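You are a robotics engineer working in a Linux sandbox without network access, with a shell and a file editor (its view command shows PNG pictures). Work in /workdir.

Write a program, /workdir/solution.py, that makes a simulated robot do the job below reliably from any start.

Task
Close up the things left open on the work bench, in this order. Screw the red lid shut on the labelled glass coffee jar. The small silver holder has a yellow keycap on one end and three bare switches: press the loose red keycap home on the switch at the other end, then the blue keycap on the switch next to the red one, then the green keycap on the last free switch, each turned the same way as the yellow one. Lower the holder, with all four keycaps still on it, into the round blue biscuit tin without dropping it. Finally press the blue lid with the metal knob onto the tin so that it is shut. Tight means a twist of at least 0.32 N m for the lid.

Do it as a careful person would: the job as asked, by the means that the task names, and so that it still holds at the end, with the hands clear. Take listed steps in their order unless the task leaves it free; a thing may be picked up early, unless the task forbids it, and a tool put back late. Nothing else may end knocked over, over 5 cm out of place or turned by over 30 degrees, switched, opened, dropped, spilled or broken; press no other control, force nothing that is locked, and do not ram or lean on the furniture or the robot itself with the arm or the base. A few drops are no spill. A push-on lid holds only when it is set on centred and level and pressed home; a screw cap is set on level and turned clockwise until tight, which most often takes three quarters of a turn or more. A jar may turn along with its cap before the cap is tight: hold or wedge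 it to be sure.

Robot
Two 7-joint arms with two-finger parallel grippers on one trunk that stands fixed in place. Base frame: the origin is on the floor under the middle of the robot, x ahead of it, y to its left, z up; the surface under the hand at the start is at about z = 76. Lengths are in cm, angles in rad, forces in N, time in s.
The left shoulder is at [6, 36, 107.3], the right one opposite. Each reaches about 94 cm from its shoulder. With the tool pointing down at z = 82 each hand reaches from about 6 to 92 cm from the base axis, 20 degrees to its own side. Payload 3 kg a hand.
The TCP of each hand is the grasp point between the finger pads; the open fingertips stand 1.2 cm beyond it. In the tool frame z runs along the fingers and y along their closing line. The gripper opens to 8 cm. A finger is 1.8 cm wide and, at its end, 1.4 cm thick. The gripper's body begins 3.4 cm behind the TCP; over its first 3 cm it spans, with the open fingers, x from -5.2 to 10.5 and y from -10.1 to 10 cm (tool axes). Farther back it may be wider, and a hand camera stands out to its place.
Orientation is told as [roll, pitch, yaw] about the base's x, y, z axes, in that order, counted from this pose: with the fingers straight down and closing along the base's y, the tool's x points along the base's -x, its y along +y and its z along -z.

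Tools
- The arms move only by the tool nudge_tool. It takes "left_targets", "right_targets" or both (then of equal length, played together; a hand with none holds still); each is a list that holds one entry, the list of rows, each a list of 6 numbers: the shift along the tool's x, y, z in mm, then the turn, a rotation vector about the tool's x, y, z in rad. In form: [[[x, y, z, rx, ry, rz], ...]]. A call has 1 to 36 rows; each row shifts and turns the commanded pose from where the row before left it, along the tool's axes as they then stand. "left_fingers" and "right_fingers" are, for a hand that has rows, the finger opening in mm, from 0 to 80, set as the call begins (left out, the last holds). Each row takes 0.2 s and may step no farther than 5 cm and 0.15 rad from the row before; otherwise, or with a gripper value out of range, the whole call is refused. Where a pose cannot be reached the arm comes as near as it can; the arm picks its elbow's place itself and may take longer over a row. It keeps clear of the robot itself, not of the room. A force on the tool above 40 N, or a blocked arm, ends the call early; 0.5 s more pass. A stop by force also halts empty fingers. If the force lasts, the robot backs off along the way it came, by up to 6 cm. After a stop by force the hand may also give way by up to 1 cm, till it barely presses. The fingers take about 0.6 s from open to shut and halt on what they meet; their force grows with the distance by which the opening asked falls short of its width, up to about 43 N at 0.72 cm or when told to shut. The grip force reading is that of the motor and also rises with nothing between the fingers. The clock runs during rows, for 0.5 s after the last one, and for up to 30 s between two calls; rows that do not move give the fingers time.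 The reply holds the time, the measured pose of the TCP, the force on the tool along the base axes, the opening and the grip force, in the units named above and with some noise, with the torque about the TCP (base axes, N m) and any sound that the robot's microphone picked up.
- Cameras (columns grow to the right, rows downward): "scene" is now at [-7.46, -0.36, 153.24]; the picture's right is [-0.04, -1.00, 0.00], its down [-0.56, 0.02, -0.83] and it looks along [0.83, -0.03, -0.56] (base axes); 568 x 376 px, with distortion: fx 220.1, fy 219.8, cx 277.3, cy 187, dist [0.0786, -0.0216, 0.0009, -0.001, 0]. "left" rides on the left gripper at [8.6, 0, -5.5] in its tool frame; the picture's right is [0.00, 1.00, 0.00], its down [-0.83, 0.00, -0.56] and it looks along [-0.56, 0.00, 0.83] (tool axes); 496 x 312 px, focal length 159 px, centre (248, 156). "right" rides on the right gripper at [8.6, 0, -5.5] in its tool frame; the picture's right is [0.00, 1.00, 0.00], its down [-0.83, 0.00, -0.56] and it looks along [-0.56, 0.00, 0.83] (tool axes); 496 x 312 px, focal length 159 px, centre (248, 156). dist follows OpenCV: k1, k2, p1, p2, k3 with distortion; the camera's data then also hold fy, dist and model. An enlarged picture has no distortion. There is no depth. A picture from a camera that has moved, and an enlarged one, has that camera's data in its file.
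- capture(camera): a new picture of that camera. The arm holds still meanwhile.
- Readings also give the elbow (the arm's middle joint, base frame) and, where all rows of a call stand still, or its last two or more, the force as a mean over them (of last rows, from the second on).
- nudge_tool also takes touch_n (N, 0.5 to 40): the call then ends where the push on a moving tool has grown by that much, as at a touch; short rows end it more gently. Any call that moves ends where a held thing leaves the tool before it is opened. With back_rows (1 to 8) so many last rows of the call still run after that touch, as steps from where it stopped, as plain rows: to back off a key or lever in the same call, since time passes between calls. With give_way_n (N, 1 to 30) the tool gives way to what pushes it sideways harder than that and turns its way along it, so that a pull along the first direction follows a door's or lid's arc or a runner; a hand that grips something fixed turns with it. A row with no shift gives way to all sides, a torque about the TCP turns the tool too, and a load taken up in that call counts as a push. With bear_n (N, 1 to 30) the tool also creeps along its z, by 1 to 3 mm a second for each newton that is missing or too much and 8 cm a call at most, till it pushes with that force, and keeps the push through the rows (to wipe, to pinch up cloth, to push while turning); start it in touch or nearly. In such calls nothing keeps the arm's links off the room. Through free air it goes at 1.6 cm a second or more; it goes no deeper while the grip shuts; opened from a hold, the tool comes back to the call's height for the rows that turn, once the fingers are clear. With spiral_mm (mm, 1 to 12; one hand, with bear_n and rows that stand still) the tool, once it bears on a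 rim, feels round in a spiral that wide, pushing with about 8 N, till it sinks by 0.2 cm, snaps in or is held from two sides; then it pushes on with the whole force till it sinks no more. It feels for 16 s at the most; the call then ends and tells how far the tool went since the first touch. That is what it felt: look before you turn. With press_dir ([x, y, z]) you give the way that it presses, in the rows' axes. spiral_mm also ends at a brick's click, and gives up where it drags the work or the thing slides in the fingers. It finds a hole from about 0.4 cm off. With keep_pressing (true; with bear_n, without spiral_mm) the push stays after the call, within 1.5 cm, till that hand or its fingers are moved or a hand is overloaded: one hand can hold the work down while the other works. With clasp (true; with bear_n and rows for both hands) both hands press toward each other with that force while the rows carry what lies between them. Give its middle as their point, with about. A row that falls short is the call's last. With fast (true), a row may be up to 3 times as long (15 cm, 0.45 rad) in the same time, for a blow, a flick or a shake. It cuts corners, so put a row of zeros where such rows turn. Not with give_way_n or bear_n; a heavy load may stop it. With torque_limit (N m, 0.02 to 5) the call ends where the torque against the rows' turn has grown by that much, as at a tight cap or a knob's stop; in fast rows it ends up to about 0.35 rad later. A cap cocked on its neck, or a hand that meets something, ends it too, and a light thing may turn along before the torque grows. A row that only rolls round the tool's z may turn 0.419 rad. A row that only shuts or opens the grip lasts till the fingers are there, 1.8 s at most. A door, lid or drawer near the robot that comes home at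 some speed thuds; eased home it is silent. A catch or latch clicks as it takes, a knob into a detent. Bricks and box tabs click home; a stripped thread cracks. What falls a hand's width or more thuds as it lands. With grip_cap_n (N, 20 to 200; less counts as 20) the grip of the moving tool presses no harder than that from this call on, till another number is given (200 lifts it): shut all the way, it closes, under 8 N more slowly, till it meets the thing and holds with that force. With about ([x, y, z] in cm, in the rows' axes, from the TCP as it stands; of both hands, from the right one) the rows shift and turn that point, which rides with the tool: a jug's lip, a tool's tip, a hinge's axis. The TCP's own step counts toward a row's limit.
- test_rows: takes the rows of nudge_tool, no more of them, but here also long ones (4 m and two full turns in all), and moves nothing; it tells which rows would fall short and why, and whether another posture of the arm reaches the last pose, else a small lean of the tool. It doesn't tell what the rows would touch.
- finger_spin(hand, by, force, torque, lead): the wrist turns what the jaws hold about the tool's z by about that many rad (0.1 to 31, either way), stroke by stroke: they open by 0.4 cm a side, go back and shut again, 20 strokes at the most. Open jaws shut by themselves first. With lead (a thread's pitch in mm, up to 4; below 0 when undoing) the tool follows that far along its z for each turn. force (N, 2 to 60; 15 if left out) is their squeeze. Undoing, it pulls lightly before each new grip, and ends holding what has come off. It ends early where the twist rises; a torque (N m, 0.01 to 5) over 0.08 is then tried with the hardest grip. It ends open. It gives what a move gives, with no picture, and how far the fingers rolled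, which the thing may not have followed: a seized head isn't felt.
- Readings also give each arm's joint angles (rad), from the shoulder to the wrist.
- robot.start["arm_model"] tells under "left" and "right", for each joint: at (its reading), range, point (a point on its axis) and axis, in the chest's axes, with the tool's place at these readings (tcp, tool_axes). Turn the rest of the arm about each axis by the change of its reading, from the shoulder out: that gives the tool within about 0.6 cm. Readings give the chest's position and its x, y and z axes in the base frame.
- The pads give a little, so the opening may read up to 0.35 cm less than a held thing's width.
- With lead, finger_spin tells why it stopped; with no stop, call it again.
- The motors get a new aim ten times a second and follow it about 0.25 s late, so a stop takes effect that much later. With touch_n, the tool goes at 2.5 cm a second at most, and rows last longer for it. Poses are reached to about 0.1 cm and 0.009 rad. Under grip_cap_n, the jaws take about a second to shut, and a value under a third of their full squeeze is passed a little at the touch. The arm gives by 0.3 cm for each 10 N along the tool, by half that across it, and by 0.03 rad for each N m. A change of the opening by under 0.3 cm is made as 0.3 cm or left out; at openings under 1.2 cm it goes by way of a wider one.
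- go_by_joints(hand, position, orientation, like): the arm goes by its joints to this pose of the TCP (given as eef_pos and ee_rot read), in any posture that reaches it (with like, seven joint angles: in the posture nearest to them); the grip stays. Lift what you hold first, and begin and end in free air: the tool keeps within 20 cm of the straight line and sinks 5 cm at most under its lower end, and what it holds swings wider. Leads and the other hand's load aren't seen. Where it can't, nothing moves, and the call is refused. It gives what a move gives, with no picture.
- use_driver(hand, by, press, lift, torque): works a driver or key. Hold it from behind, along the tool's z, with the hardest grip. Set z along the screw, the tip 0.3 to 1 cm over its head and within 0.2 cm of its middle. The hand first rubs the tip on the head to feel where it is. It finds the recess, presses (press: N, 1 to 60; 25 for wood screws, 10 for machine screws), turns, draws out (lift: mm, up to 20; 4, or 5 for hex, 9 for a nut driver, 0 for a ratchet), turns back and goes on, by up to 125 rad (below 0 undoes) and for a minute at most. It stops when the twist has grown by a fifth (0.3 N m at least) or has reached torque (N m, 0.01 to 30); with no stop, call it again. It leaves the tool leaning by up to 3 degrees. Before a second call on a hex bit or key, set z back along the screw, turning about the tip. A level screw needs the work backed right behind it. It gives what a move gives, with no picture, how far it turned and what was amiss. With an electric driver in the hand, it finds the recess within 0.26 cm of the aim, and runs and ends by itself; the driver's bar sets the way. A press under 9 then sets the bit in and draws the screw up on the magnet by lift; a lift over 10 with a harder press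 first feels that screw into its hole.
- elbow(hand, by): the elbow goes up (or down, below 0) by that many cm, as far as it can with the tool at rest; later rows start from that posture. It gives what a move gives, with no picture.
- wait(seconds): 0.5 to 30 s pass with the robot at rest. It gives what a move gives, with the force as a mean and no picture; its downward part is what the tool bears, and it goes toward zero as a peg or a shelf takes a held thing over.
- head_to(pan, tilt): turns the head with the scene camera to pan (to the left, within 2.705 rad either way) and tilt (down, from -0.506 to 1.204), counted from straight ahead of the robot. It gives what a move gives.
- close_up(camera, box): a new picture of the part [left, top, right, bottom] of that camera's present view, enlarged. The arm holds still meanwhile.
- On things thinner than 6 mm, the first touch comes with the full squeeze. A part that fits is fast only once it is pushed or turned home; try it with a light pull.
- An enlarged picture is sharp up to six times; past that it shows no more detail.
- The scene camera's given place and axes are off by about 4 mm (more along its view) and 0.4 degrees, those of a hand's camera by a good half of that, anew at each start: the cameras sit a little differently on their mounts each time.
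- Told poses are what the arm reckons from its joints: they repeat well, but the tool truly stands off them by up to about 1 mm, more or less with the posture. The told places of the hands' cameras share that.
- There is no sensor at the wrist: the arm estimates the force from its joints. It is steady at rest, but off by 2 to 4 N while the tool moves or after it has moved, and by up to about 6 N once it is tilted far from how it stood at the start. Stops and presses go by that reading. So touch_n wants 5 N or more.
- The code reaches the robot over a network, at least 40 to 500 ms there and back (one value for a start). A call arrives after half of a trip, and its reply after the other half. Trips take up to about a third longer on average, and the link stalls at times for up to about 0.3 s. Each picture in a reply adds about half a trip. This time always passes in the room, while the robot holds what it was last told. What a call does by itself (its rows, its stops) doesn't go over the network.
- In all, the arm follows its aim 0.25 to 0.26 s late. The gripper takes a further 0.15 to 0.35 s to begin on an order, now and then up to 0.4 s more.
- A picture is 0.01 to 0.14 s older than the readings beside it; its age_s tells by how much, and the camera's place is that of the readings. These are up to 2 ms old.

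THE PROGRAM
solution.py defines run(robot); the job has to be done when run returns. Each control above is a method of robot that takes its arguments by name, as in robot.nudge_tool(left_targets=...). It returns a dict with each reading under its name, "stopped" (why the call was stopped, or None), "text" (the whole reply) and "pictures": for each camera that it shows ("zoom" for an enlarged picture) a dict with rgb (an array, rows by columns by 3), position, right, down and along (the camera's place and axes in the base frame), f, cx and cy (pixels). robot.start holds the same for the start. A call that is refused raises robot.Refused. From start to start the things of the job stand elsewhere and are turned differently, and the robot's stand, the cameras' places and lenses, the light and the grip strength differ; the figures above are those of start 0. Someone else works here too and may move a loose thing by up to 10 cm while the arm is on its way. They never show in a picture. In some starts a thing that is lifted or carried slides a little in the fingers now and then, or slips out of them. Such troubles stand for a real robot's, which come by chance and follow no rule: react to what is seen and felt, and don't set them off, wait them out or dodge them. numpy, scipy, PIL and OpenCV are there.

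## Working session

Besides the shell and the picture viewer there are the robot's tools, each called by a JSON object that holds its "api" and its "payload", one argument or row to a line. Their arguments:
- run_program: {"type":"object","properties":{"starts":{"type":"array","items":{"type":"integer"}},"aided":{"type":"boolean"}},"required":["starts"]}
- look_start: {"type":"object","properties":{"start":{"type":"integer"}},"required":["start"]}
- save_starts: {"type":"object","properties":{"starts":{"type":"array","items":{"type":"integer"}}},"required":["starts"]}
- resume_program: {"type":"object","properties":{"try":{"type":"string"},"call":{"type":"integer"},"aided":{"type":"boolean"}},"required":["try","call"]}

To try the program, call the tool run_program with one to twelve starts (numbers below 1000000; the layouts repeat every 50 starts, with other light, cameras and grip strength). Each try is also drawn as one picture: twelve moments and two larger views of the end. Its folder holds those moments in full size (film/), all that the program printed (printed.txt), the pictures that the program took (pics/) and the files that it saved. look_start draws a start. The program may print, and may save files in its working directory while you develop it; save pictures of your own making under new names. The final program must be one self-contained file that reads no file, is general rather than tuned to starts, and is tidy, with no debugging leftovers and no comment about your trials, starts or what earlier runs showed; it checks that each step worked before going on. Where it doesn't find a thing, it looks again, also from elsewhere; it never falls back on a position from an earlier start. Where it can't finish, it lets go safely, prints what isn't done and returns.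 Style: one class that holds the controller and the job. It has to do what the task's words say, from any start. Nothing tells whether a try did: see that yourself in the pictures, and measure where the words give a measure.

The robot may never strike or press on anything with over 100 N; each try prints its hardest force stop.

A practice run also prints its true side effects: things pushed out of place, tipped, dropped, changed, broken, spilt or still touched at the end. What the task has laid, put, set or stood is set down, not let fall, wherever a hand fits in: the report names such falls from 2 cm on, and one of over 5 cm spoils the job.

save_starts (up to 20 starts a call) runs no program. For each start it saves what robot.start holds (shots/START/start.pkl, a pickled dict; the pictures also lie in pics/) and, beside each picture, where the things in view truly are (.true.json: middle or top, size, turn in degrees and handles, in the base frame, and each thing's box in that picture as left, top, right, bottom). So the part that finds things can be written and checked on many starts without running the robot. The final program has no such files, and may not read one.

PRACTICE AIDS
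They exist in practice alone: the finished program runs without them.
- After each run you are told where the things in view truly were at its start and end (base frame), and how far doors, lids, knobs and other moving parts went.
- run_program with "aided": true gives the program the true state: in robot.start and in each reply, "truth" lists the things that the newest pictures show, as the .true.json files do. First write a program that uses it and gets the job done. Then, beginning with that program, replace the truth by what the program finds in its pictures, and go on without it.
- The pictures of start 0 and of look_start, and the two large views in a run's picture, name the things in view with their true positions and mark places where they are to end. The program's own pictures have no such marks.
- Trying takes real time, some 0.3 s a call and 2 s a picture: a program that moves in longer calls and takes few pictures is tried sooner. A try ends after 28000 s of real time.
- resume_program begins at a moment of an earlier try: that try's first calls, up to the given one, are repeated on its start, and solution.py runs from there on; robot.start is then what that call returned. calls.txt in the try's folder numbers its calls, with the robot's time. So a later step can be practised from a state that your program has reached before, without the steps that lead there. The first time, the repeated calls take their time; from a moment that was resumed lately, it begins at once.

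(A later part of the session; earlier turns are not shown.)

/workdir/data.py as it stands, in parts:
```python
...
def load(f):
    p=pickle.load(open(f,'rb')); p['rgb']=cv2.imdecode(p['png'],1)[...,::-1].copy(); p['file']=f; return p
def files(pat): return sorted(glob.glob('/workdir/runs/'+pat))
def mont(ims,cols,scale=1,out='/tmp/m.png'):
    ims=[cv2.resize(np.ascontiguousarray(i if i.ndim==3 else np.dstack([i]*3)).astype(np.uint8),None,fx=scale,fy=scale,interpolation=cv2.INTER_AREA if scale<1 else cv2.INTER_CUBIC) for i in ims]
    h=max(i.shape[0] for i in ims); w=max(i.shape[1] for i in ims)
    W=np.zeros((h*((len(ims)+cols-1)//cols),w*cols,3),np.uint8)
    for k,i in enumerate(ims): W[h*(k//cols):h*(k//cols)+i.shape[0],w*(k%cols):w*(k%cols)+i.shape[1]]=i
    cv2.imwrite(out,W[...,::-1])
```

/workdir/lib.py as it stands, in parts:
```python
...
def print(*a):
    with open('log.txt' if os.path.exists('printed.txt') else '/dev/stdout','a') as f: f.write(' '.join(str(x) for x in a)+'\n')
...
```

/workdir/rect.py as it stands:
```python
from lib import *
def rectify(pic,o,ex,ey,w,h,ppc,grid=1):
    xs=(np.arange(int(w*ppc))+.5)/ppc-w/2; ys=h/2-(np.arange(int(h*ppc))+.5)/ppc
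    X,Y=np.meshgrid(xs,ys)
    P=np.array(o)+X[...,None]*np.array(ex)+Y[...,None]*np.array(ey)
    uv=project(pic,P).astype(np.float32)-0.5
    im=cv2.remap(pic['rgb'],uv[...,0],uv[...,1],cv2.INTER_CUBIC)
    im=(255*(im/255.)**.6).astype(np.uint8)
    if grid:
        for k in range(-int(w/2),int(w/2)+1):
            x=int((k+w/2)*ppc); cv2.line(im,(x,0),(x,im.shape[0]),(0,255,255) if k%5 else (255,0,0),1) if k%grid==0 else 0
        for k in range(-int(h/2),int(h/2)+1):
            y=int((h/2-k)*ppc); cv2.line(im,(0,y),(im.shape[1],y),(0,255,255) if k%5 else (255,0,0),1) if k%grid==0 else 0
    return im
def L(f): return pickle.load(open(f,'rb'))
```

```bash
cd /workdir && cat parts/20_plan.py parts/30_jar.py
```

```text
    # ------------------------------------------------------------ planning

    def wrist(self, hand, pose):
        """The wrist's position at this pose, and the way from there out to the tool's axis."""
        along = tool_axes(pose)[:, 2]
        behind = pose[:3] - WRIST_BACK * along
        out = behind - self.shoulder[hand]
        out -= (out @ along) * along
        out /= np.linalg.norm(out)
        return behind - WRIST_OUT * out, out

    def slack(self, hand, pose):
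        """How much reach is to spare at a pose; below 0 if the arm is not to go there."""
        wrist, out = self.wrist(hand, pose)
        axes = tool_axes(pose)
        twist = SIDE[hand] * np.arctan2(-out @ axes[:, 1], -out @ axes[:, 0])
        spare_twist = (TWIST[1] - TWIST[0]) / 2 - abs(wrap(twist - np.mean(TWIST)))
        distance = np.linalg.norm(wrist - self.shoulder[hand])
        return min(STRETCH - distance, distance - 22, 12 * spare_twist)

    @staticmethod
    def map_value(grid, points):
        cells = (points[:, :2] - [MAP_X[0], MAP_Y[0]]) / CELL
        return ndimage.map_coordinates(grid, cells.T, order=1, mode='nearest')

    def clearance(self, points, ignore=()):
        """The least distance from the points to the things and the clutter on the bench."""
        above = points[:, 2] - TABLE - CLUTTER_HEIGHT
        least = np.maximum(self.map_value(self.clutter, points), above).min()
        for name, place in self.places.items():
            if name in ignore:
                continue
            for shift, radius, height in BULK[name]:
                offset = points - place[:3] - shift * heading(place[3])
                beside = np.hypot(offset[:, 0], offset[:, 1]) - radius
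                least = min(least, np.maximum(beside, offset[:, 2] - height).min())
        return least

    def wrist_points(self, hand, pose):
        wrist, out = self.wrist(hand, pose)
        along = tool_axes(pose)[:, 2]
        return wrist + WRIST_POINTS @ np.array([out, np.cross(out, along), along])

    def arm_points(self, hand, pose, opening):
        return np.vstack([pose[:3] + hand_points(opening) @ tool_axes(pose).T,
                          self.wrist_points(hand, pose)])

    @staticmethod
    def footprint(name, place):
        return np.vstack([place[:3] + shift * heading(place[3]) + ring(radius * part, 0, 20)
                          for shift, radius, _ in BULK[name] for part in (1, 0.6, 0.2)])

    def merit(self, hand, pose, name, ignore=()):
        """How well a hand can work at a pose on the named thing; below 0 if it cannot."""
        slack = self.slack(hand, pose)
        if slack < 0:
            return slack
        room = self.clearance(self.arm_points(hand, pose, HANDLING[name][0]), (name, *ignore)) - 0.45
        return room if room < 0 else min(room, 1.5) + 0.3 * min(slack, 6)

    def is_clear(self, hand, pose, opening):
        """Whether the arm and its load can pass through a pose."""
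        points, margin = self.arm_points(hand, pose, opening), 1.0
        if self.held[hand]:
            name, (shift, height, yaw, _), _ = self.held[hand]
            centre = pose[:3] - shift * heading(pose[3] - yaw) - [0, 0, height]
            points, margin = np.vstack([points, self.footprint(name, np.r_[centre, pose[3] - yaw])]), 0.4
        return self.clearance(points) > margin and self.slack(hand, pose) > -1.5

    def travel(self, hand, goal, alone=True, **options):
        """Go to a pose by the lowest clear way; a load stays low for as long as it can."""
        if alone:
            self.park(OTHER[hand])
        self.raise_elbow(hand)
        start, goal = self.aim[hand].copy(), self.unwound(hand, goal)
        opening = max(self.opening[hand], options.get('fingers', 0))
        lead = []
        if self.held[hand] and goal[2] > start[2] + 1:
            poses = between(start, np.r_[goal[:2], start[2], goal[3:]], 1.0, 0.1)
            poses = list(takewhile(lambda pose: self.is_clear(hand, pose, opening), poses))
            lead = poses[-3:-2]
        for first in [*lead, start]:
            across = np.cross((goal - first)[:3], [0, 0, 1])
            across = np.r_[across / (np.linalg.norm(across) + 1e-6), 0, 0, 0]
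            for more, detour in product((0, 1, 2, 3.5, 5, 7, 10, 14, 18, 22), (0, 4, -4, 8, -8, 13, -13)):
                path = [first.copy(), (first + goal) / 2 + detour * across, goal.copy()]
                for pose in path:
                    pose[2] = max(first[2], goal[2]) + more
                poses = [path[0], *between(path[0], path[1], 1.5, 0.15),
                         *between(path[1], path[2], 1.5, 0.15)]
                if all(self.is_clear(hand, pose, opening) for pose in poses):
                    return self.move(hand, first, *path, goal, **options)
        raise Trouble(f'no clear way for the {hand} hand')

    def grips(self, name):
        """The (merit, hand, grip) by which a thing can be taken where it is, best first."""
        place = self.places[name]
        if name in CAPS:
            grips = [(0, TIP, turn * PI / 2 + skew, 0) for turn in range(4) for skew in SKEWS]
        elif name == 'holder':
            grips = [(shift, 0.55 + TIP * np.cos(pitch) + 0.9 * np.sin(abs(pitch)), yaw, pitch)
                     for shift in (0, -2.2, 2.2) for yaw in (0, PI) for pitch in (0, 0.26, -0.26)]
        else:
            height = {'red lid': 2.0, 'jar': LID_SEAT + 1.75, 'blue lid': 3.2}[name]
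            grips = [(0, height, yaw, 0) for yaw in np.arange(24) * PI / 12]
        options = [(self.merit(hand, pose_on(place, grip), name), hand, grip)
                   for hand in HANDS for grip in grips]
        return self.ranked(name, options)

    @staticmethod
    def ranked(name, options, least=0.0):
        """The workable (merit, hand, grip), best first; plain grips count for more."""
        def rank(option):
            merit, _, (shift, _, yaw, pitch) = option
            askew = 1.5 * abs(np.sin(yaw)) + 0.5 * abs(np.sin(2 * yaw)) if name in CAPS else 0
            return 0.2 * abs(shift) + abs(pitch) + askew - merit

        return sorted((option for option in options if option[0] >= least), key=rank)

    @contextmanager
    def imagined(self, name, place):
        """Plan as if a thing stood at another place, or (with None) were not there."""
        before = dict(self.places)
        self.places.pop(name, None)
        if place is not None:
            self.places[name] = place
        try:
            yield
        finally:
            self.places = before

    def is_free(self, name, place, margin=1.0):
        points = self.footprint(name, place)
        return (self.map_value(self.table_edge, points).min() > 2
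                and self.clearance(points, [name]) > margin)

    def free_places(self, name, start, turns=(0,)):
        """Free places for a thing on the table, the nearest to start first."""
        steps = np.arange(-24, 25, 1.5)
        changes = np.array(list(product(steps, steps, [0], turns)))
        effort = np.hypot(changes[:, 0], changes[:, 1]) + 3 * np.abs(changes[:, 3])
        for change in changes[np.argsort(effort)][:2500]:
            place = np.r_[start[:2], TABLE, start[3]] + change
            if self.is_free(name, place, 2.5 if name in CAPS else 1.2):
                yield place

    # ------------------------------------------------------------ handling

    def fetch(self, name, choose):
        """Take a thing once a look from over it confirms its place; choose() gives (hand, grip)."""
        opening, _, _, hover = HANDLING[name]
        for _ in range(8):
            hand, grip = choose()
            expected = self.places[name].copy()
            self.travel(hand, pose_on(expected, grip) + hover * UP, fingers=opening)
            self.look(hand, name)
            change = self.places[name] - expected
            if (np.linalg.norm(change[:3]) < 1.2 and abs(wrap(change[3])) < 0.2
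                    and self.merit(hand, pose_on(self.places[name], grip), name) > -0.25):
                if self.take(hand, name, grip):
                    return hand, squared(name, grip)
                self.look(hand, name)
        raise Trouble(f'the {name} cannot be taken')

    def take(self, hand, name, grip):
        """Go down on a thing from the hovering pose and grip it; back there if that fails."""
        opening, least, most, _ = HANDLING[name]
        pose = pose_on(self.places[name], grip)
        over = pose.copy()
        over[2] = self.aim[hand][2]
        self.move(hand, over)
        short = 0.35 if name in CAPS else 0.0
        if self.lower(hand, pose[2] + short, step=0.45, touch=9) < pose[2] + short + 0.3:
            self.settle(hand)
            if name in CAPS:
                self.pinch_keycap(hand, pose)
            else:
                self.set_fingers(hand, 0, rest=5)
            if least < self.gap(hand) < most:
                self.held[hand] = (name, squared(name, grip), self.places.pop(name))
                return True
            self.set_fingers(hand, opening, rest=3)
        self.move(hand, over, step=1.2)
        return False

    def pinch_keycap(self, hand, pose):
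        """A keycap tapers and holds only at its lowest edge: pinch it lightly, tips on the table."""
        self.set_fingers(hand, 19.5)
        for depth in (0.3, 0.55, 0.8):
            self.follow(hand, [pose - depth * UP], step=0.12, rest=1)
            if self.error(hand)[2] < -0.12:
                break
        pose = pose.copy()
        pose[2] = self.measured(hand)[2] - 0.04
        self.follow(hand, [pose], rest=1)
        self.set_fingers(hand, 14.5, rest=3)
        self.follow(hand, [pose + 0.55 * UP], step=0.25, rest=2)

    def let_go(self, hand, place=None):
        """Open the fingers and rise; the thing is then taken to be at the place given."""
        name = self.held[hand][0]
        self.held[hand] = None
        if place is not None:
            self.places[name] = place
        self.set_fingers(hand, HANDLING[name][0], rest=3)
        self.move(hand, self.aim[hand] + 3.5 * UP, step=1.2)

    def set_down(self, hand, place):
        """Carry the held thing low over the table to a place, and stand it there."""
        name, grip, _ = self.held[hand]
        pose = pose_on(place, grip)
        self.travel(hand, pose + 0.5 * UP, step=1.5, turn=0.1)
        self.lower(hand, pose[2] - (0.1 if name in CAPS else 0.4), step=0.15)
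        self.let_go(hand, place)

    def relocate(self, name, good, turns=(0,), start=None):
        """Move a thing to the nearest free place at which good() holds."""
        plan = {}

        def choose():
            options = self.grips(name)
            origin = self.places[name] if start is None else start
            for place in self.free_places(name, origin, turns) if options else ():
                with self.imagined(name, place):
                    if not good():
                        continue
                for _, hand, grip in options:
                    if self.merit(hand, pose_on(place, squared(name, grip)), name) >= 0:
                        plan['place'] = place
                        return hand, grip
            raise Trouble(f'no way to move the {name} to a better place')

        hand, grip = self.fetch(name, choose)
        self.set_down(hand, plan['place'])
        self.look(hand, name)

    # ------------------------------------------------------------- the jar

    def close_jar(self):
        if not self.lid_on:
            hand = self.put_lid_on()
            self.run_lid_down(hand)
        self.tighten_lid()

    def put_lid_on(self):
        """Take the red lid and slip it over the jar's neck."""
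        def choose():
            over_jar = np.r_[self.places['jar'][:2], TABLE + 20]
            for _, hand, grip in self.grips('red lid'):
                if self.slack(hand, np.r_[over_jar, self.azimuth(hand, over_jar), 0, 0]) > 0:
                    return hand, grip
            raise Trouble('no hand reaches both the red lid and the jar')

        hand, grip = self.fetch('red lid', choose)
        for attempt in range(8):
            if attempt % 2 == 0:
                self.look_into_jar(hand)
                offset = self.lid_offset(hand)
            jar = self.places['jar']
            yaw = self.azimuth(hand, jar) + max(SIDE[hand] * np.array(TWIST)) - 0.3
            nudge = 0.14 * heading(attempt * PI / 4 + yaw) * (attempt % 2)
            rim = np.r_[jar[:3] + nudge + [0, 0, JAR_RIM + grip[1]], yaw, 0, 0]
            rim[:3] -= tool_axes(rim) @ offset
            self.travel(hand, rim + 0.9 * UP, step=2.5)
            self.settle(hand)
            seat = rim[2] - JAR_RIM + LID_SEAT
            reached = self.lower(hand, seat - 0.3, touch=5)
            if reached > seat + 0.6:
                reached = self.coax_lid(hand, seat)
            self.check_hold(hand)
            if reached < seat + 0.6:
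                return hand
            self.move(hand, self.aim[hand] + 1.0 * UP, step=0.5)
        raise Trouble('the red lid does not go over the neck')

    def look_into_jar(self, hand):
        """Find the jar's mouth with the hand's camera straight over it."""
        for _ in range(4):
            jar = self.places['jar'].copy()
            views = [np.r_[jar[:3] + 7 * heading(yaw) + [0, 0, JAR_RIM + 5.5], yaw, 0, 0]
                     for yaw in self.aim[hand][3] + np.arange(-12, 12) * PI / 12]
            views = [self.unwound(hand, view) for view in views if self.slack(hand, view) > 0]
            if not views:
                raise Trouble('the jar is out of reach')
            self.travel(hand, max(views, key=lambda view: view[3]), step=3)
            self.look(hand, 'jar')
            if np.linalg.norm(self.places['jar'][:2] - jar[:2]) < 1.5:
                return
        raise Trouble('the jar is not where it was seen')

    def coax_lid(self, hand, seat):
        """Turn the lid to and fro under a light push, so that it drops off the rim."""
        pose = self.aim[hand] - 0.15 * UP
        self.follow(hand, [pose, pose - 0.6 * TURN, pose - 0.05 * TURN], turn=0.08)
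        if self.error(hand)[2] < -0.09:
            return self.measured(hand)[2]
        return self.lower(hand, seat - 0.3, touch=5)

    def run_lid_down(self, hand):
        """Turn the lid clockwise through the wrist's range, pushing so that the jar stays."""
        pose = self.aim[hand].copy()
        pose[2] = self.measured(hand)[2] - 0.45
        end = pose - 0.3 * UP
        end[3] = self.azimuth(hand, pose) + min(SIDE[hand] * np.array(TWIST)) + 0.2
        self.follow(hand, [pose], step=0.15)
        self.follow(hand, [end], turn=0.14)
        pose = self.aim[hand].copy()
        pose[2] = self.measured(hand)[2]
        self.follow(hand, [pose], step=0.2)
        self.lid_on = True
        self.places['jar'] = np.r_[pose[:2], TABLE, 0]
        self.let_go(hand)

    def side_pose(self, place, approach):
        """The pose of a hand that holds the jar's waist, coming level along approach."""
        return np.r_[place[:3] - heading(approach) + [0, 0, JAR_WAIST], approach + PI, 1.5, 0]

    def plan_brace(self, hand):
        """The nearest place where the other hand can hold the jar while this one turns the lid."""
        helper, jar = OTHER[hand], self.places['jar']
        for place in [jar, *self.free_places('jar', jar)]:
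            if not 62 < np.linalg.norm((place[:3] - self.shoulder[helper])[:2]) < 86:
                continue
            for swing in (0.35, 0.55, 0.15):
                approach = self.azimuth(helper, place) + SIDE[helper] * swing
                pose = self.side_pose(place, approach)
                body = np.vstack([hand_points(80), ring(5.3, -20), ring(5.3, -26)])
                body = pose[:3] + body @ tool_axes(pose).T
                lane = np.vstack([body - back * heading(approach) for back in (0, 2.5, 5, 7.5)])
                if self.clearance(lane, ['jar']) < 0.5:
                    continue
                for yaw in (approach, approach + PI):
                    ends = [np.r_[place[:3] + [0, 0, JAR_RIM], yaw + end, 0, 0] for end in (-0.5, 0.5)]
                    if all(self.slack(hand, end) > 0 for end in ends):
                        return place, approach, yaw
        return None

    def tighten_lid(self):
        """Hold the jar with one hand and turn the lid with the other until it is tight."""
        plan = {}

        def choose():
            jar = self.places['jar']
            for hand in sorted(HANDS, key=lambda h: np.linalg.norm(jar[:3] - self.shoulder[h])):
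                options = [grip for _, h, grip in self.grips('jar') if h == hand]
                plan['brace'] = options and self.plan_brace(hand)
                if plan['brace']:
                    stays = plan['brace'][0] is jar
                    plan['stays'] = stays
                    yaw = plan['brace'][2] + 0.5 - jar[3]
                    return hand, min(options, key=lambda grip: abs(wrap(grip[2] - yaw)))
            raise Trouble('no room to hold the jar')

        hand, grip = self.fetch('jar', choose)
        place, approach, yaw = plan['brace']
        if plan['stays']:
            place = self.held[hand][2]
        else:
            pose = pose_on(place, grip)
            self.travel(hand, pose + 0.7 * UP, step=1.5)
            self.lower(hand, pose[2] - 0.4, step=0.15)
            self.check_hold(hand)
        self.held[hand], self.places['jar'] = None, place
        self.set_fingers(hand, 80, rest=3)
        first = np.r_[self.aim[hand][:3], yaw + 0.5, 0, 0]
        self.move(hand, first)
        self.brace_jar(OTHER[hand], place, approach)
        self.twist_tight(hand, self.aim[hand].copy())
        self.release_jar()
        self.move(hand, self.aim[hand] + 4 * UP)
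        self.return_jar()

    def brace_jar(self, hand, place, approach):
        pose = self.side_pose(place, approach)
        back = pose - np.r_[7.5 * heading(approach), 0, 0, 0]
        posture = SIDE_POSTURE.copy()
        posture[0] -= SIDE[hand] * self.azimuth(hand, place)
        highs = [back - np.r_[away * heading(approach), 0, 0, 0] + up * UP
                 for away, up in ((10, 17), (6, 15), (16, 17), (10, 22), (20, 22))]
        parking = self.aim[hand].copy(), self.state[hand + '_joint angles']
        self.swing_to(hand, highs, posture)
        self.bracing = (hand, back, self.aim[hand].copy(), *parking)
        self.move(hand, back + 7 * UP, fingers=80)
        if not self.follow(hand, [back, pose], step=0.5, touch_n=12):
            raise Trouble('the hand met something on its way to the jar')
        self.set_fingers(hand, 0, rest=5)
        if not 6.9 < self.gap(hand) < 7.8:
            raise Trouble('the jar is not held at its waist')

    def swing_to(self, hand, poses, posture):
        """Change the arm's posture in free air, going to the first pose that it can."""
        for pose in poses:
            angles = Rotation.from_matrix(tool_axes(pose) @ DOWN).as_euler('xyz')
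            with suppress(self.robot.Refused):
                self.call('go_by_joints', hand=hand, position=pose[:3].tolist(),
                          orientation=angles.tolist(), like=[float(q) for q in posture])
                self.aim[hand] = self.measured(hand)
                return
        raise Trouble(f'the {hand} arm cannot change its posture')

    def twist_tight(self, hand, first):
        """Turn stroke by stroke until the twist stops the hand twice running."""
        for _ in range(10):
            self.set_fingers(hand, 0, rest=4)
            if not 6.0 < self.gap(hand) < 6.9:
                raise Trouble('the red lid is not between the fingers')
            end, stops = first - TURN, []
            while len(stops) < 4 and not self.follow(hand, [end], turn=0.04, torque_limit=0.7):
                stops.append(self.aim[hand][3])
                if len(stops) > 1 and stops[-2] - stops[-1] < 0.15:
                    self.set_fingers(hand, 80, rest=3)
                    return
            self.set_fingers(hand, 80, rest=3)
            self.move(hand, first)
        raise Trouble('the red lid does not come tight')

    def release_jar(self):
        hand, back, high, parking, posture = self.bracing
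        self.set_fingers(hand, 80, rest=4)
        if self.aim[hand][2] < back[2] + 6:
            self.follow(hand, [back, back + 7 * UP], step=1.5)
        self.follow(hand, [high])
        self.swing_to(hand, [parking + up * UP for up in (0, 3, -3, 6)], posture)
        self.bracing, self.parked[hand] = None, True

    def return_jar(self):
        """Stand the jar back where it was found, if it has been moved from there."""
        if np.linalg.norm(self.places['jar'][:2] - self.jar_home[:2]) > 2.0:
            self.relocate('jar', lambda: True, start=self.jar_home)
```

```bash
cd /workdir && cat parts/40_caps.py parts/50_tin.py parts/60_eyes.py parts/90_job.py
```

```text
    # --------------------------------------------------------- the keycaps

    def seat(self, cap):
        """The place of a keycap once it is home on its switch."""
        holder = self.places['holder']
        return np.r_[holder[:3] + SWITCH[cap] * heading(holder[3]) + [0, 0, CAP_SEAT],
                     holder[3] + self.legend_turn]

    def fitting_grips(self, cap):
        """The (merit, hand, grip) that can set a keycap on its switch, fingers across the row."""
        grips = [(0, TIP, yaw - self.legend_turn, 0) for yaw in (0, PI)]
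        options = [(self.merit(hand, pose_on(self.seat(cap), grip), cap, ['holder']), hand, grip)
                   for hand in HANDS for grip in grips]
        return [option for option in options if option[0] >= 0]

    def direct_grips(self, cap, least=0.0):
        """Those of the fitting grips that can also take the keycap where it lies, best first."""
        grips = [(merit, hand, (0, TIP, grip[2] + skew, 0))
                 for merit, hand, grip in self.fitting_grips(cap) for skew in SKEWS]
        options = [(min(merit, self.merit(hand, pose_on(self.places[cap], grip), cap)), hand, grip)
                   for merit, hand, grip in grips]
        return self.ranked(cap, options, least)

    def holder_is_handy(self, least=0.0):
        loose = [cap for cap in CAPS if cap not in self.fitted]
        return (all(any(option[0] >= least for option in self.fitting_grips(cap)) for cap in loose)
                and any(option[0] >= least for option in self.packing_grips()))

    def make_room(self, wish):
        """If only the jar keeps a wish from holding, stand the jar aside."""
        if not wish():
            with self.imagined('jar', None):
                possible = wish()
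            if possible:
                self.relocate('jar', wish)

    def arrange_holder(self):
        """Bring the holder to where all that is left to do on it can be done."""
        if not self.holder_is_handy():
            self.make_room(lambda: bool(self.grips('holder')))
            self.relocate('holder', lambda: self.holder_is_handy(1.3),
                          turns=np.arange(-3, 4) * PI / 6)

    def fit_keycap(self, cap):
        self.arrange_holder()
        self.make_room(lambda: bool(self.direct_grips(cap)))
        if not self.direct_grips(cap):
            self.make_room(lambda: bool(self.grips(cap)))
            self.relocate(cap, lambda: bool(self.direct_grips(cap, 1.3)),
                          turns=np.arange(-4, 4) * PI / 4)

        def choose():
            options = self.direct_grips(cap)
            if not options:
                raise Trouble(f'the {cap} lies awkwardly')
            return options[0][1:]

        hand, grip = self.fetch(cap, choose)
        self.hover_over_switch(hand, cap, grip)
        pose = pose_on(self.seat(cap), grip)
        pose[:3] -= tool_axes(pose) @ self.keycap_offset(hand, cap)
        self.move(hand, pose + 0.75 * UP, step=1.0, rest=1)
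        self.settle(hand)
        self.follow(hand, [pose - 0.25 * UP], step=0.15, rest=1)
        self.held[hand], self.places[cap] = None, self.seat(cap)
        self.set_fingers(hand, 26, rest=3)
        self.press_keycap(hand, cap, grip)

    def press_keycap(self, hand, cap, grip):
        """Press a keycap that lies loose on its switch home with the shut fingers."""
        pose = pose_on(self.seat(cap), grip) + CAP_HEIGHT * UP
        self.move(hand, np.r_[self.aim[hand][:2], pose[2] + 0.8, self.aim[hand][3:]], step=1.0)
        self.move(hand, pose + 0.8 * UP, fingers=0, rest=4)
        self.follow(hand, [pose - 0.1 * UP], step=0.15, rest=1)
        home = self.press(hand, (0.5, 0.8, 1.1))
        self.move(hand, pose + 2.5 * UP, step=1.0)
        if not home:
            raise Trouble(f'the {cap} does not snap on')
        self.fitted.append(cap)
        del self.places[cap]

    def hover_over_switch(self, hand, cap, grip):
        for _ in range(4):
            expected = self.seat(cap)
            pose = pose_on(expected, grip)
            if self.merit(hand, pose, cap, ['holder']) < -0.25:
                raise Trouble('the holder stands awkwardly')
            self.travel(hand, pose + 1.6 * UP, step=1.5, turn=0.1)
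            self.look(hand, 'holder')
            change = self.seat(cap) - expected
            if np.linalg.norm(change[:2]) < 1.0 and abs(wrap(change[3])) < 0.2:
                return
        raise Trouble('the holder is not where it was seen')

    # ------------------------------------------------------------- the tin

    def packing_pose(self, yaw, side):
        """The hand's pose with the holder's edge on the tin's floor.

        The palm is wider than the tin, so the hand rolls until one end of it dips inside,
        and it pitches so that the camera clears the rim.
        """
        tin = self.places['tin']
        centre = tin[:3] - 1.8 * heading(yaw) + 3.6 * side * heading(yaw + PI / 2)
        return np.r_[centre + [0, 0, TIN_FLOOR + 2.6], yaw, 0.26, 0.385 * side]

    def best_packing(self, hand):
        """The (merit, pose) of the best way for a hand into the tin."""
        options = []
        for yaw, side in product(np.arange(12) * PI / 6, (-1, 1)):
            pose = self.packing_pose(yaw, side)
            level = pose * [1, 1, 1, 1, 1, 0] + 10 * UP
            room = min(self.clearance(self.wrist_points(hand, pose)),
                       self.clearance(self.arm_points(hand, pose, 58), ['tin', 'holder']))
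            slack = min(self.slack(hand, pose), self.slack(hand, level))
            options.append((min(room - 1.5, 0.5 * slack), pose))
        return max(options, key=lambda option: option[0])

    def packing_grips(self):
        """The (merit, hand, grip) by which the holder can be taken and lowered into the tin."""
        options = []
        for hand, yaw in product(HANDS, (0, PI)):
            grip = (-1.2 * np.cos(yaw), 2.0, yaw, 0.26)
            tin = self.places['tin']
            if np.linalg.norm((tin[:3] - self.shoulder[hand])[:2]) < 78:
                options.append((self.merit(hand, pose_on(self.places['holder'], grip), 'holder'),
                                hand, grip))
        return self.ranked('holder', options)

    def look_into_tin(self, hand):
        for _ in range(3):
            tin = self.places['tin'].copy()
            views = [np.r_[tin[:3] + 4 * heading(yaw) + [0, 0, TIN_RIM + 13], yaw, 0, 0]
                     for yaw in np.arange(12) * PI / 6]
            views = [self.unwound(hand, view) for view in views]
            view = max(views, key=lambda view: min(self.slack(hand, view), 3)
                       - abs(view[3] - self.aim[hand][3]))
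            self.travel(hand, view)
            self.look(hand, 'tin')
            if np.linalg.norm(self.places['tin'][:2] - tin[:2]) < 1.5:
                return
        raise Trouble('the tin is not where it was seen')

    def pack_holder(self):
        self.arrange_holder()

        def choose():
            options = self.packing_grips()
            if not options:
                raise Trouble('the holder stands awkwardly')
            return options[0][1:]

        self.look_into_tin(choose()[0])
        hand, grip = self.fetch('holder', choose)
        for _ in range(3):
            tin = self.places['tin'].copy()
            merit, pose = self.best_packing(hand)
            if merit < 0:
                raise Trouble('the tin is out of reach')
            outward = np.r_[np.sign(pose[5]) * heading(pose[3] + PI / 2), 0, 0, 0]
            entry = pose - 0.9 * outward + 5.0 * UP
            over = entry - 1.0 * outward + 4.6 * UP
            self.travel(hand, over * [1, 1, 1, 1, 1, 0], step=2, turn=0.1)
            self.look(hand, 'tin')
            if np.linalg.norm(self.places['tin'][:2] - tin[:2]) < 0.25:
                break
        self.move(hand, over, turn=0.08)
        self.settle(hand)
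        self.follow(hand, [entry, pose - 0.6 * UP], step=0.3, touch_n=6)
        self.check_hold(hand)
        if self.measured(hand)[2] > pose[2] + 0.8:
            self.follow(hand, [entry, over], step=1.0)
            self.move(hand, over * [1, 1, 1, 1, 1, 0])
            raise Trouble('the holder did not get down to the floor of the tin')
        self.held[hand] = None
        for opening in (44, 50):
            self.set_fingers(hand, opening, rest=3)
        self.move(hand, entry, over, step=1.0)
        self.move(hand, over * [1, 1, 1, 1, 0, 0] + 2 * UP)

    def shut_tin(self):
        def choose():
            tin = self.places['tin']
            for _, hand, grip in self.grips('blue lid'):
                if self.merit(hand, pose_on(np.r_[tin[:2], TABLE + TIN_SEAT, 0], grip), 'blue lid') > 0.5:
                    return hand, grip
            raise Trouble('no hand reaches both the blue lid and the tin')

        self.look_into_tin(choose()[0])
        hand, grip = self.fetch('blue lid', choose)
        search = [np.zeros(3)] + [radius * heading(angle * 2 * PI / count)
                                  for radius, count in ((0.2, 6), (0.4, 10)) for angle in range(count)]
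        for nudge in search:
            seat = pose_on(np.r_[self.places['tin'][:3] + nudge + [0, 0, TIN_SEAT], 0], grip)
            self.travel(hand, seat + 2.4 * UP, step=2)
            self.settle(hand)
            if self.lower(hand, seat[2] - 0.2, step=0.2) < seat[2] + 0.45 and self.press(hand, (0.4, 0.8)):
                self.let_go(hand)
                return
            self.move(hand, self.aim[hand] + 2.0 * UP, step=0.7)
        raise Trouble('the blue lid does not go onto the tin')

    # ------------------------------------------------------------- cameras

    def start_eyes(self):
        self.legend_turn = 0.0
        self.mount = {}
        for hand in HANDS:
            picture, pose = self.state['pictures'][hand], self.measured(hand)
            axes = np.array([picture[key] for key in ('right', 'down', 'along')]).T
            self.mount[hand] = (tool_axes(pose).T @ (picture['position'] - pose[:3]),
                                tool_axes(pose).T @ axes, picture)

    def capture(self, camera):
        return self.call('capture', camera=camera)['pictures'][camera]

    def zoom(self, hand, centre, radius):
        pose = self.measured(hand)
        offset, axes, lens = self.mount[hand]
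        x, y, z = axes.T @ (tool_axes(pose).T @ (centre - pose[:3]) - offset)
        height, width = lens['rgb'].shape[:2]
        half = np.array([width / height, 1]) * np.clip(radius * lens['f'] / z, height / 12, height / 2)
        middle = np.array([lens['cx'], lens['cy']]) + lens['f'] * np.array([x, y]) / z
        middle = np.clip(middle, half, [width, height] - half)
        box = [int(round(value)) for value in (*(middle - half), *(middle + half))]
        return self.call('close_up', camera=hand, box=box)['pictures']['zoom']

    def survey_views(self, hand):
        """Pictures of the bench from above, with the hand turned and shifted between them."""
        side, pictures = SIDE[hand], []
        near, far = ((56, 17), (54, 40)) if hand == 'left' else ((58, -4), (56, -22))
        for (x, y), z, yaw in ((near, 24, 0), (near, 24, 1.45), (near, 24, 2.9), (far, 30, 2.7), (far, 30, 0)):
            self.park(OTHER[hand])
            self.move(hand, np.array([x, y, TABLE + z, -side * yaw, 0, 0]), rest=1)
            pictures.append(self.capture(hand))
        return pictures

    # ------------------------------------------------------------- the job

    def recover(self):
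        """Stand down what is held, let go and rise clear."""
        if self.bracing:
            self.release_jar()
        for hand in HANDS:
            if self.held[hand]:
                name, _, origin = self.held[hand]
                try:
                    self.check_hold(hand)
                    self.set_down(hand, next(self.free_places(name, origin), origin))
                except Trouble:
                    self.held[hand] = None
                    self.places.setdefault(name, origin)
            if not self.parked[hand]:
                self.set_fingers(hand, max(self.opening[hand], min(80, 10 * self.gap(hand) + 12)), rest=3)
                pose = self.aim[hand].copy()
                pose[2] = max(pose[2], TABLE + 22)
                self.follow(hand, [pose, pose * [1, 1, 1, 1, 0, 0]], step=2)

    def attempt(self, step, tries):
        for count in range(tries):
            try:
                if count:
                    self.recover()
                    self.look_around()
                step()
                return True
            except (Trouble, self.robot.Refused) as why:
                print('trouble:', why)
        return False

    def run(self):
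        steps = [('finding the things', self.survey, 2),
                 ('screwing the jar shut', self.close_jar, 6),
                 *[(f'fitting the {cap}', lambda cap=cap: self.fit_keycap(cap), 12) for cap in CAPS],
                 ('lowering the holder into the tin', self.pack_holder, 6),
                 ('shutting the tin', self.shut_tin, 6),
                 ('standing the jar back', self.return_jar, 3)]
        while steps and self.attempt(*steps[0][1:]):
            print('done:', steps.pop(0)[0])
        self.attempt(self.finish, 2)
        for name, _, _ in steps:
            print('not done:', name)

    def finish(self):
        self.recover()
        for hand in HANDS:
            self.park(hand)


def run(robot):
    BenchJob(robot).run()
```

```bash
cd /workdir && cat dev.py data.py build.sh lg.sh sm.sh
```

```text
"""Development wrapper: logging, picture saving and truth."""
import pickle, builtins, traceback, time
import numpy as np, cv2
import job
from job import *
np.set_printoptions(precision=2,suppress=True,linewidth=220)
def log(*a):
    with open('log.txt','a') as f: f.write(' '.join(str(x) for x in a)+'\n')
NAMES={'coffee jar':'jar','biscuit tin':'tin','keycap holder':'holder'}
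def tname(t):
    n=t['name']
    if n=='lid': return 'red lid' if t['size'][0]<12 else 'blue lid'
    return NAMES.get(n,n)
def quiet(*a):
    log('PRINT',*a)
    if a[0]!='done:': builtins.print(*a)
job.print=quiet
class Logged(BenchJob):
    tag=''
    def __init__(s,robot):
        s.n=0; s.true={}; s.prev={}
        super().__init__(robot); s.note(robot.start)
    def note(s,r):
        for t in r.get('truth',[]):
            if 'size' in t: s.true[tname(t)]=t
    def call(s,name,**kw):
        try: r=super().call(name,**kw)
        except Exception as e: log('REFUSED',name,e); raise
        s.n+=1; s.note(r); st=s.state
        import sys
        f=sys._getframe(1); chain=[]
        while f and len(chain)<3:
            if f.f_code.co_name not in('follow','move','call','<lambda>','wrapped','attempt','run','<module>'): chain.append(f.f_code.co_name)
            f=f.f_back
        if name in('capture','close_up'):
            for k,p in r['pictures'].items():
                p=dict(p); p['camera']=kw['camera']; p['tag']=s.tag; p['truth']={tname(t):t for t in r.get('truth',[]) if 'size' in t}
                p['state']={k:v for k,v in st.items() if k not in('pictures','arm_model','text','truth')}
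                p['places']={k:np.array(v) for k,v in s.places.items()}; p['held']=dict(s.held); p['fitted']=list(s.fitted); p['lid_on']=s.lid_on; p['chain']=chain
                ok,png=cv2.imencode('.png',p.pop('rgb')[...,::-1]); p['png']=png
                pickle.dump(p,open('p%03d_%s_%s_%s.pkl'%(s.n,kw['camera'],'z' if name=='close_up' else 'w',s.tag.replace(' ','')),'wb'))
            log('%3d'%s.n,name,kw['camera'],s.tag); return r
        h=kw.get('hand') or ('left' if 'left_targets' in kw else 'right')
        ex=[l[:110] for l in r['text'].split('\n') if l and not l.startswith(('stops so far','left_','right_','chest','head','clock','left joints','right joints'))]
        held=s.held[h] and s.true.get(s.held[h][0])
        log('%3d %5.1f'%(s.n,st['clock']),h[0],'<'.join(chain),s.measured(h),'F',st[h+'_contact_force'],'Tz',st[h+'_torque'][2],'g',st[h+'_finger_gap'],st[h+'_grasp_force'],
            (held['centre'],held['tilt']) if held and 'truth' in r else '',ex or '')
        return r
    def attempt(s,step,tries):
        def wrapped():
            try: step()
            except Trouble as e: log('TROUBLE',e); raise
        return super().attempt(wrapped,min(tries,4))
    def true_place(s,name):
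        t=s.true[name]
        return np.array([*t['centre'][:2],TABLE if t['foot_top_z'][0]<76.25 else t['foot_top_z'][0],np.radians(t['yaw']) if name in CAPS+('holder',) else 0])
class Aided(Logged):
    def survey(s):
        s.clutter=np.full((160,280),99.); s.tag='survey'
        for h in HANDS: s.survey_views(h)
        s.capture('scene')
        s.look_around(False); s.jar_home=s.places['jar'].copy()
        X,Y=np.meshgrid(np.arange(160)*CELL+MAP_X[0],np.arange(280)*CELL+MAP_Y[0],indexing='ij')
        occ=np.zeros(X.shape,bool)
        for n,t in s.true.items():
            if n in BULK or 'keycap' in n or t['centre'][2]>100: continue
            a=np.radians(t['yaw']); dx,dy=X-t['centre'][0],Y-t['centre'][1]
            occ|=(abs(dx*np.cos(a)+dy*np.sin(a))<t['size'][0]/2)&(abs(-dx*np.sin(a)+dy*np.cos(a))<t['size'][1]/2)
        s.clutter=ndimage.distance_transform_edt(~occ)*CELL-.3
        s.table_edge=X-(s.places['tin'][0]-32)
    def look_around(s,pics=True):
        if pics:
            s.tag='around'
            for h in HANDS: s.park(h)
            s.capture('scene'); s.capture('left'); s.capture('right')
        for n in BULK:
            if n in s.fitted or (n=='red lid' and s.lid_on): continue
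            s.places[n]=s.true_place(n)
            if s.true[n]['tilt']>8: log('TILTED',n,s.true[n])
    def look(s,hand,name):
        s.tag=name; p=s.places[name]
        z,r={'jar':(16.3,5),'red lid':(1.5,5),'tin':(8.5,12),'blue lid':(2,11),'holder':(2,7.5)}.get(name,(.5,2))
        s.capture(hand); s.zoom(hand,p[:3]+[0,0,z],r)
        q=s.true_place(name)
        if np.linalg.norm((q-p)[:2])>.6: log('MOVED',name,p,q)
        s.places[name]=q
    def offset(s,hand,name,z,r):
        s.tag='held '+name; pose=s.measured(hand); s.zoom(hand,pose[:3]-[0,0,z],r)
        t=s.true[name]; o=tool_axes(pose).T@(np.array(t['centre'])-pose[:3]); log('   in hand',o,'tilt',t['tilt'])
        return np.array([o[0],0,0])
    def lid_offset(s,hand): return s.offset(hand,'red lid',.7,5)
    def keycap_offset(s,hand,cap): return s.offset(hand,cap,.7,1.5)
import pickle,glob,numpy as np,cv2
np.set_printoptions(precision=2,suppress=True,linewidth=200)
def load(f):
    p=pickle.load(open(f,'rb')); p['rgb']=cv2.imdecode(p['png'],1)[...,::-1].copy(); p['file']=f; return p
def files(pat): return sorted(glob.glob('/workdir/runs/'+pat))
def mont(ims,cols,scale=1,out='/tmp/m.png'):
    ims=[cv2.resize(np.ascontiguousarray(i if i.ndim==3 else np.dstack([i]*3)).astype(np.uint8),None,fx=scale,fy=scale,interpolation=cv2.INTER_AREA if scale<1 else cv2.INTER_CUBIC) for i in ims]
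    h=max(i.shape[0] for i in ims); w=max(i.shape[1] for i in ims)
    W=np.zeros((h*((len(ims)+cols-1)//cols),w*cols,3),np.uint8)
    for k,i in enumerate(ims): W[h*(k//cols):h*(k//cols)+i.shape[0],w*(k%cols):w*(k%cols)+i.shape[1]]=i
    cv2.imwrite(out,W[...,::-1])
cd /workdir; cat parts/[0-9]*.py > job.py
cd ${2:-$(sh /workdir/last.sh)}; cat log.txt | sed 's/  */ /g' | cut -c1-${1:-200}
# summary of notable log lines of runs matching prefix
for d in /workdir/runs/$1*; do echo "== $d"; grep -h "TROUBLE\|REFUSED\|MOVED\|TILTED\|passed its limit\|held thing left" $d/log.txt | sed 's/  */ /g' | cut -c1-${2:-170} | uniq | head -${3:-14}; done
```

```bash
cd /workdir && ls runs | tail -30 && ls runs/030_start9 | head -80 && cat lib.py rect.py | head -80; ls shots/0 shots/0/pics; cat shots/0/pics/*scene.true.json | head -c 3000
```

```text
015_start2
016_start0
017_start0
018_start5
019_start5
020_start5
021_start0
022_start1
023_start1
024_start0
025_start1
025_start2
025_start3
025_start4
026_start0
027_start0
027_start4
028_start1
028_start2
028_start5
028_start6
028_start7
028_start9
029_start4
030_start10
030_start11
030_start2
030_start5
030_start6
030_start9
calls.txt
film
film.png
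log.txt
p003_left_w_survey.pkl
p005_left_w_survey.pkl
p007_left_w_survey.pkl
p009_left_w_survey.pkl
p011_left_w_survey.pkl
p014_right_w_survey.pkl
p016_right_w_survey.pkl
p018_right_w_survey.pkl
p020_right_w_survey.pkl
p022_right_w_survey.pkl
p023_scene_w_survey.pkl
p026_left_w_redlid.pkl
p027_left_z_redlid.pkl
p035_left_w_jar.pkl
p036_left_z_jar.pkl
p037_left_z_heldredlid.pkl
p050_left_w_jar.pkl
p051_left_z_jar.pkl
p075_left_w_jar.pkl
p076_left_z_jar.pkl
p087_left_w_jar.pkl
p088_left_z_jar.pkl
p090_left_w_holder.pkl
p091_left_z_holder.pkl
p102_left_w_holder.pkl
p103_left_z_holder.pkl
p105_left_w_redkeycap.pkl
p106_left_z_redkeycap.pkl
p119_left_w_redkeycap.pkl
p120_left_z_redkeycap.pkl
p122_left_w_redkeycap.pkl
p123_left_z_redkeycap.pkl
p133_left_w_holder.pkl
p134_left_z_holder.pkl
p135_left_z_heldredkeycap.pkl
p147_left_w_bluekeycap.pkl
p148_left_z_bluekeycap.pkl
p158_left_w_bluekeycap.pkl
p159_left_z_bluekeycap.pkl
p161_left_w_bluekeycap.pkl
p162_left_z_bluekeycap.pkl
p171_left_w_holder.pkl
p172_left_z_holder.pkl
p173_left_z_heldbluekeycap.pkl
p189_right_w_greenkeycap.pkl
p190_right_z_greenkeycap.pkl
p204_right_w_greenkeycap.pkl
p205_right_z_greenkeycap.pkl
p207_right_w_greenkeycap.pkl
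p208_right_z_greenkeycap.pkl
p220_right_w_holder.pkl
p221_right_z_holder.pkl
p222_right_z_heldgreenkeycap.pkl
p235_right_w_tin.pkl
p236_right_z_tin.pkl
p238_right_w_holder.pkl
p239_right_z_holder.pkl
p247_right_w_tin.pkl
p248_right_z_tin.pkl
p259_right_w_tin.pkl
p260_right_z_tin.pkl
p262_right_w_bluelid.pkl
p263_right_z_bluelid.pkl
pics
printed.txt
solution.py
import numpy as np, cv2, os, pickle, json
from scipy.spatial.transform import Rotation as Rot
np.set_printoptions(precision=3,suppress=True,linewidth=200)
def print(*a):
    with open('log.txt' if os.path.exists('printed.txt') else '/dev/stdout','a') as f: f.write(' '.join(str(x) for x in a)+'\n')
R0=np.diag([-1.,1,-1])
def Rz(a): return Rot.from_rotvec([0,0,a]).as_matrix()
def Ry(a): return Rot.from_rotvec([0,a,0]).as_matrix()
def Rx(a): return Rot.from_rotvec([a,0,0]).as_matrix()
def down(yaw): return Rz(yaw)@R0
def rows(p,R,p1,R1,step=3,turn=.12):
    rv=Rot.from_matrix(R.T@R1).as_rotvec()
    n=int(max(1,np.ceil(np.linalg.norm(p1-p)/step),np.ceil(np.linalg.norm(rv)/turn)))
    out=[]
    for i in range(n):
        Ri=R@Rot.from_rotvec(rv*i/n).as_matrix()
        out.append([*(Ri.T@(p1-p)/n*10),*(rv/n)])
    return [[float(x) for x in r] for r in out]
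def project(pic,P):
    P=np.asarray(P,float)-pic['position']
    x,y,z=P@pic['right'],P@pic['down'],P@pic['along']
    x,y=x/z,y/z
    if 'dist' in pic:
        k1,k2,p1,p2,k3=pic['dist'];r=x*x+y*y;g=1+k1*r+k2*r*r+k3*r**3
        x,y=x*g+2*p1*x*y+p2*(r+2*x*x),y*g+p1*(r+2*y*y)+2*p2*x*y
    return np.stack([pic['cx']+pic['f']*x,pic['cy']+pic.get('fy',pic['f'])*y],-1)
class Dev:
    def __init__(s,robot):
        s.robot=robot; s.r=dict(robot.start); s.n=0; s.pics={}
    def call(s,name,**kw):
        r=getattr(s.robot,name)(**kw)
        s.r.update(r); s.last=r
        return r
    def pose(s,h): return np.array(s.r[h+'_eef_pos']), Rot.from_euler('xyz',s.r[h+'_ee_rot']).as_matrix()@R0
    def show(s,h,tag=''):
        r=s.r
        extra=[l for l in s.last['text'].split('\n') if not l.startswith(('stops so far','left_','right_','chest','head','clock','left joints','right joints'))]
        print(tag,r['clock'],h,r[h+'_eef_pos'],r[h+'_ee_rot'],'F',r[h+'_contact_force'],'T',r[h+'_torque'],'gap',r[h+'_finger_gap'],r[h+'_grasp_force'],'stop',(s.last['stopped'] or '')[:60],[e[:200] for e in extra if e!=s.last['stopped']])
    def move(s,h,p1=None,R1=None,fingers=None,step=3,turn=.12,tag='',hold=0,**kw):
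        p,R=s.pose(h)
        p1=p if p1 is None else np.array(p1,float); R1=R if R1 is None else R1
        rs=rows(p,R,p1,R1,step,turn)+[[0.]*6]*hold
        if fingers is not None: kw[h+'_fingers']=fingers
        for i in range(0,len(rs),36):
            r=s.call('nudge_tool',**{h+'_targets':[rs[i:i+36]]},**kw)
            if r['stopped']: break
        s.show(h,tag)
        return r
    def rel(s,h,rs,fingers=None,tag='',**kw):
        if fingers is not None: kw[h+'_fingers']=fingers
        r=s.call('nudge_tool',**{h+'_targets':[[[float(x) for x in q] for q in rs]]},**kw); s.show(h,tag); return r
    def grip(s,h,mm,n=1,**kw): return s.rel(h,[[0]*6]*n,fingers=mm,tag='grip',**kw)
    def keep(s,pic,name):
        pic=dict(pic); pic['state']={k:v for k,v in s.r.items() if k not in('pictures','arm_model','text')}
        pickle.dump(pic,open(name+'.pkl','wb')); cv2.imwrite(name+'.png',pic['rgb'][...,::-1]); return pic
    def cap(s,c,name=None):
        pic=s.call('capture',camera=c)['pictures'][c]; s.pics[c]=pic
        return s.keep(pic,name) if name else pic
    def zoom(s,c,P,half,name=None):
        pic=s.cap(c)
        u,v=project(pic,P); d=(np.asarray(P)-pic['position'])@pic['along']
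        H,W=pic['rgb'].shape[:2]
        h=max(half*pic['f']/d,H/12); w=h*W/H
        box=[int(max(0,u-w)),int(max(0,v-h)),int(min(W,u+w)),int(min(H,v+h))]
        z=s.call('close_up',camera=c,box=box)['pictures']['zoom']
        return s.keep(z,name) if name else z
    def truth(s,name):
        for t in s.r.get('truth',[]):
            n=t['name']
            if n=='lid': n='lid_red' if t['size'][0]<12 else 'lid_blue'
            if n==name: return t
    def head(s,P):
        d=np.array(P,float)-[-8,0,152]
        s.call('head_to',pan=float(np.arctan2(d[1],d[0])),tilt=float(min(1.2,np.arctan2(-d[2],np.hypot(d[0],d[1])))))
    def tr(s,*names):
        for n in names:
            t=s.truth(n)
            print('      ',n,t and (t['centre'],t.get('yaw'),t.get('tilt'),t.get('foot_top_z')))
    def fine(s,h,p1,R1,n=3):
        for i in range(n):
shots/0:
pics
start.pkl

shots/0/pics:
000_left.json
000_left.png
000_left.true.json
000_right.json
000_right.png
000_right.true.json
000_scene.json
000_scene.png
000_scene.true.json
{"time_s": 0.0, "things": [{"name": "coffee jar", "centre": [53.9, 33.1, 84.1], "size": [8.0, 8.0, 16.3], "yaw": 173.0, "tilt": 0, "foot_top_z": [76.0, 92.3], "box": [174, 224, 202, 266]}, {"name": "keycap holder", "centre": [71.3, 8.0, 77.0], "size": [12.0, 4.2, 2.0], "yaw": -10.0, "tilt": 0, "foot_top_z": [76.0, 77.9], "box": [248, 216, 261, 235]}, {"name": "biscuit tin", "centre": [70.0, -17.0, 80.2], "size": [19.6, 19.6, 8.5], "yaw": -90.0, "tilt": 0, "foot_top_z": [76.0, 84.5], "box": [286, 201, 329, 242]}, {"name": "lid", "centre": [49.0, 24.0, 77.3], "size": [6.6, 6.5, 2.6], "yaw": -90.0, "tilt": 0, "foot_top_z": [76.0, 78.6], "box": [202, 256, 220, 275]}, {"name": "lid", "centre": [50.5, -6.0, 77.7], "size": [20.2, 20.2, 3.4], "yaw": -90.0, "tilt":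 0, "foot_top_z": [76.0, 79.4], "handles": [[50.5, -6.0, 78.9]], "box": [262, 241, 311, 285]}, {"name": "blue keycap", "centre": [61.0, 20.0, 76.5], "size": [1.7, 1.7, 1.0], "yaw": 0.0, "tilt": 0, "foot_top_z": [76.0, 76.9]}, {"name": "spare direction pad", "centre": [58.1, -47.1, 80.3], "handles": [[58.1, -47.1, 80.5]], "moves": "slides", "axis": [0.0, 0.0, -1.0], "now": -0.0, "shut_open": [0.0, 0.2]}, {"name": "spare blue thumb stick", "centre": [57.2, -49.0, 81.1], "handles": [[57.2, -49.0, 81.4]], "moves": "turns", "axis": [0.0, 1.0, 0.0], "pivot": [57.2, -49.0, 79.4], "now": 0.0, "shut_open": [0.0, 22.0]}, {"name": "green keycap", "centre": [69.0, 0.0, 76.5], "size": [1.7, 1.7, 1.0], "yaw": 0.0, "tilt": 0, "foot_top_z": [76.0, 76.9]}, {"name": "spare back bumper", "centre": [60.5, -48.0, 79.8], "handles": [[60.9, -48.0, 79.8]], "moves": "slides", "axis": [-1.0, 0.0, 0.0], "now": -0.0, "shut_open": [0.0, 0.1]}, {"name": "red keycap", "centre": [69.0, 20.0, 76.5], "size": [1.7, 1.7, 1.0], "yaw": 0.0, "tilt": 0, "foot_top_z": [76.0, 76.9]}, {"name": "game controller", "centre": [55.9, -52.0, 78.2], "size": [15.5, 10.0, 4.3], "yaw": -90.0, "tilt": 0, "foot_top_z": [76.0, 80.3], "box": [374, 235, 416, 258]}, {"name": "spare orange thumb stick", "centre": [57.2, -54.7, 81.1], "handles": [[57.2, -54.7, 81.4]], "moves": "turns", "axis": [0.0, 1.0, 0.0], "pivot": [57.2, -54.7, 79.4], "now": 0.0, "shut_open": [0.0, 22.0]}, {"name": "test button", "centre": [75.0, 36.2, 78.1], "handles": [[75.0, 36.2, 78.4]], "moves": "slides", "axis": [0.0, 0.0, -1.0], "now": -0.0, "shut_open": [0.0, 0.2]}, {"name": "cell tester", "centre": [75.0, 34.0, 77.8], "size": [9.0, 11.0, 3.7], "yaw": -90.0, "tilt": 0, "foot_top_z": [76.0, 79.7], "box": [190, 212, 214, 230]}, {"name": "yellow keycap",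 "centre": [75.1, 7.3, 78.5], "size": [1.7, 1.7, 1.0], "yaw": -10.0, "tilt": 0, "foot_top_z": [78.0, 78.9]}]}
```

```bash
cd /workdir && cat > /tmp/a.py <<'E'
from data import *
fs=files('030_start9/p*_survey.pkl')
mont([load(f)['rgb'] for f in fs],3,1)
p=load(fs[0]); print({k:v for k,v in p.items() if k not in('rgb','png','truth','state')})
p=load(fs[-1]); print({k:v for k,v in p.items() if k not in('rgb','png','truth','state')})
E
python /tmp/a.py 2>&1 || PYTHONPATH=/workdir python /tmp/a.py
```

```text
{'position': array([ 47.47,  17.02, 105.51]), 'right': array([ 0.,  1., -0.]), 'down': array([0.83, 0.  , 0.56]), 'along': array([ 0.56, -0.  , -0.83]), 'f': 159.3, 'cx': 248.0, 'cy': 156.0, 'age_s': 0.038, 'camera': 'left', 'tag': 'survey', 'places': {}, 'held': {'left': None, 'right': None}, 'fitted': [], 'lid_on': False, 'chain': ['capture', 'survey_views', 'survey'], 'file': '/workdir/runs/030_start9/p003_left_w_survey.pkl'}
{'position': array([ -8.79,  -0.19, 150.69]), 'right': array([-0.03, -1.  ,  0.  ]), 'down': array([-0.79,  0.02, -0.62]), 'along': array([ 0.62, -0.02, -0.79]), 'f': 280.9, 'cx': 277.3, 'cy': 187.0, 'fy': 280.5, 'dist': array([ 0.08, -0.02,  0.  , -0.  ,  0.  ]), 'model': 'radial', 'age_s': 0.035, 'camera': 'scene', 'tag': 'survey', 'places': {}, 'held': {'left': None, 'right': None}, 'fitted': [], 'lid_on': False, 'chain': ['capture', 'survey', '_run_code'], 'file': '/workdir/runs/030_start9/p023_scene_w_survey.pkl'}
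```

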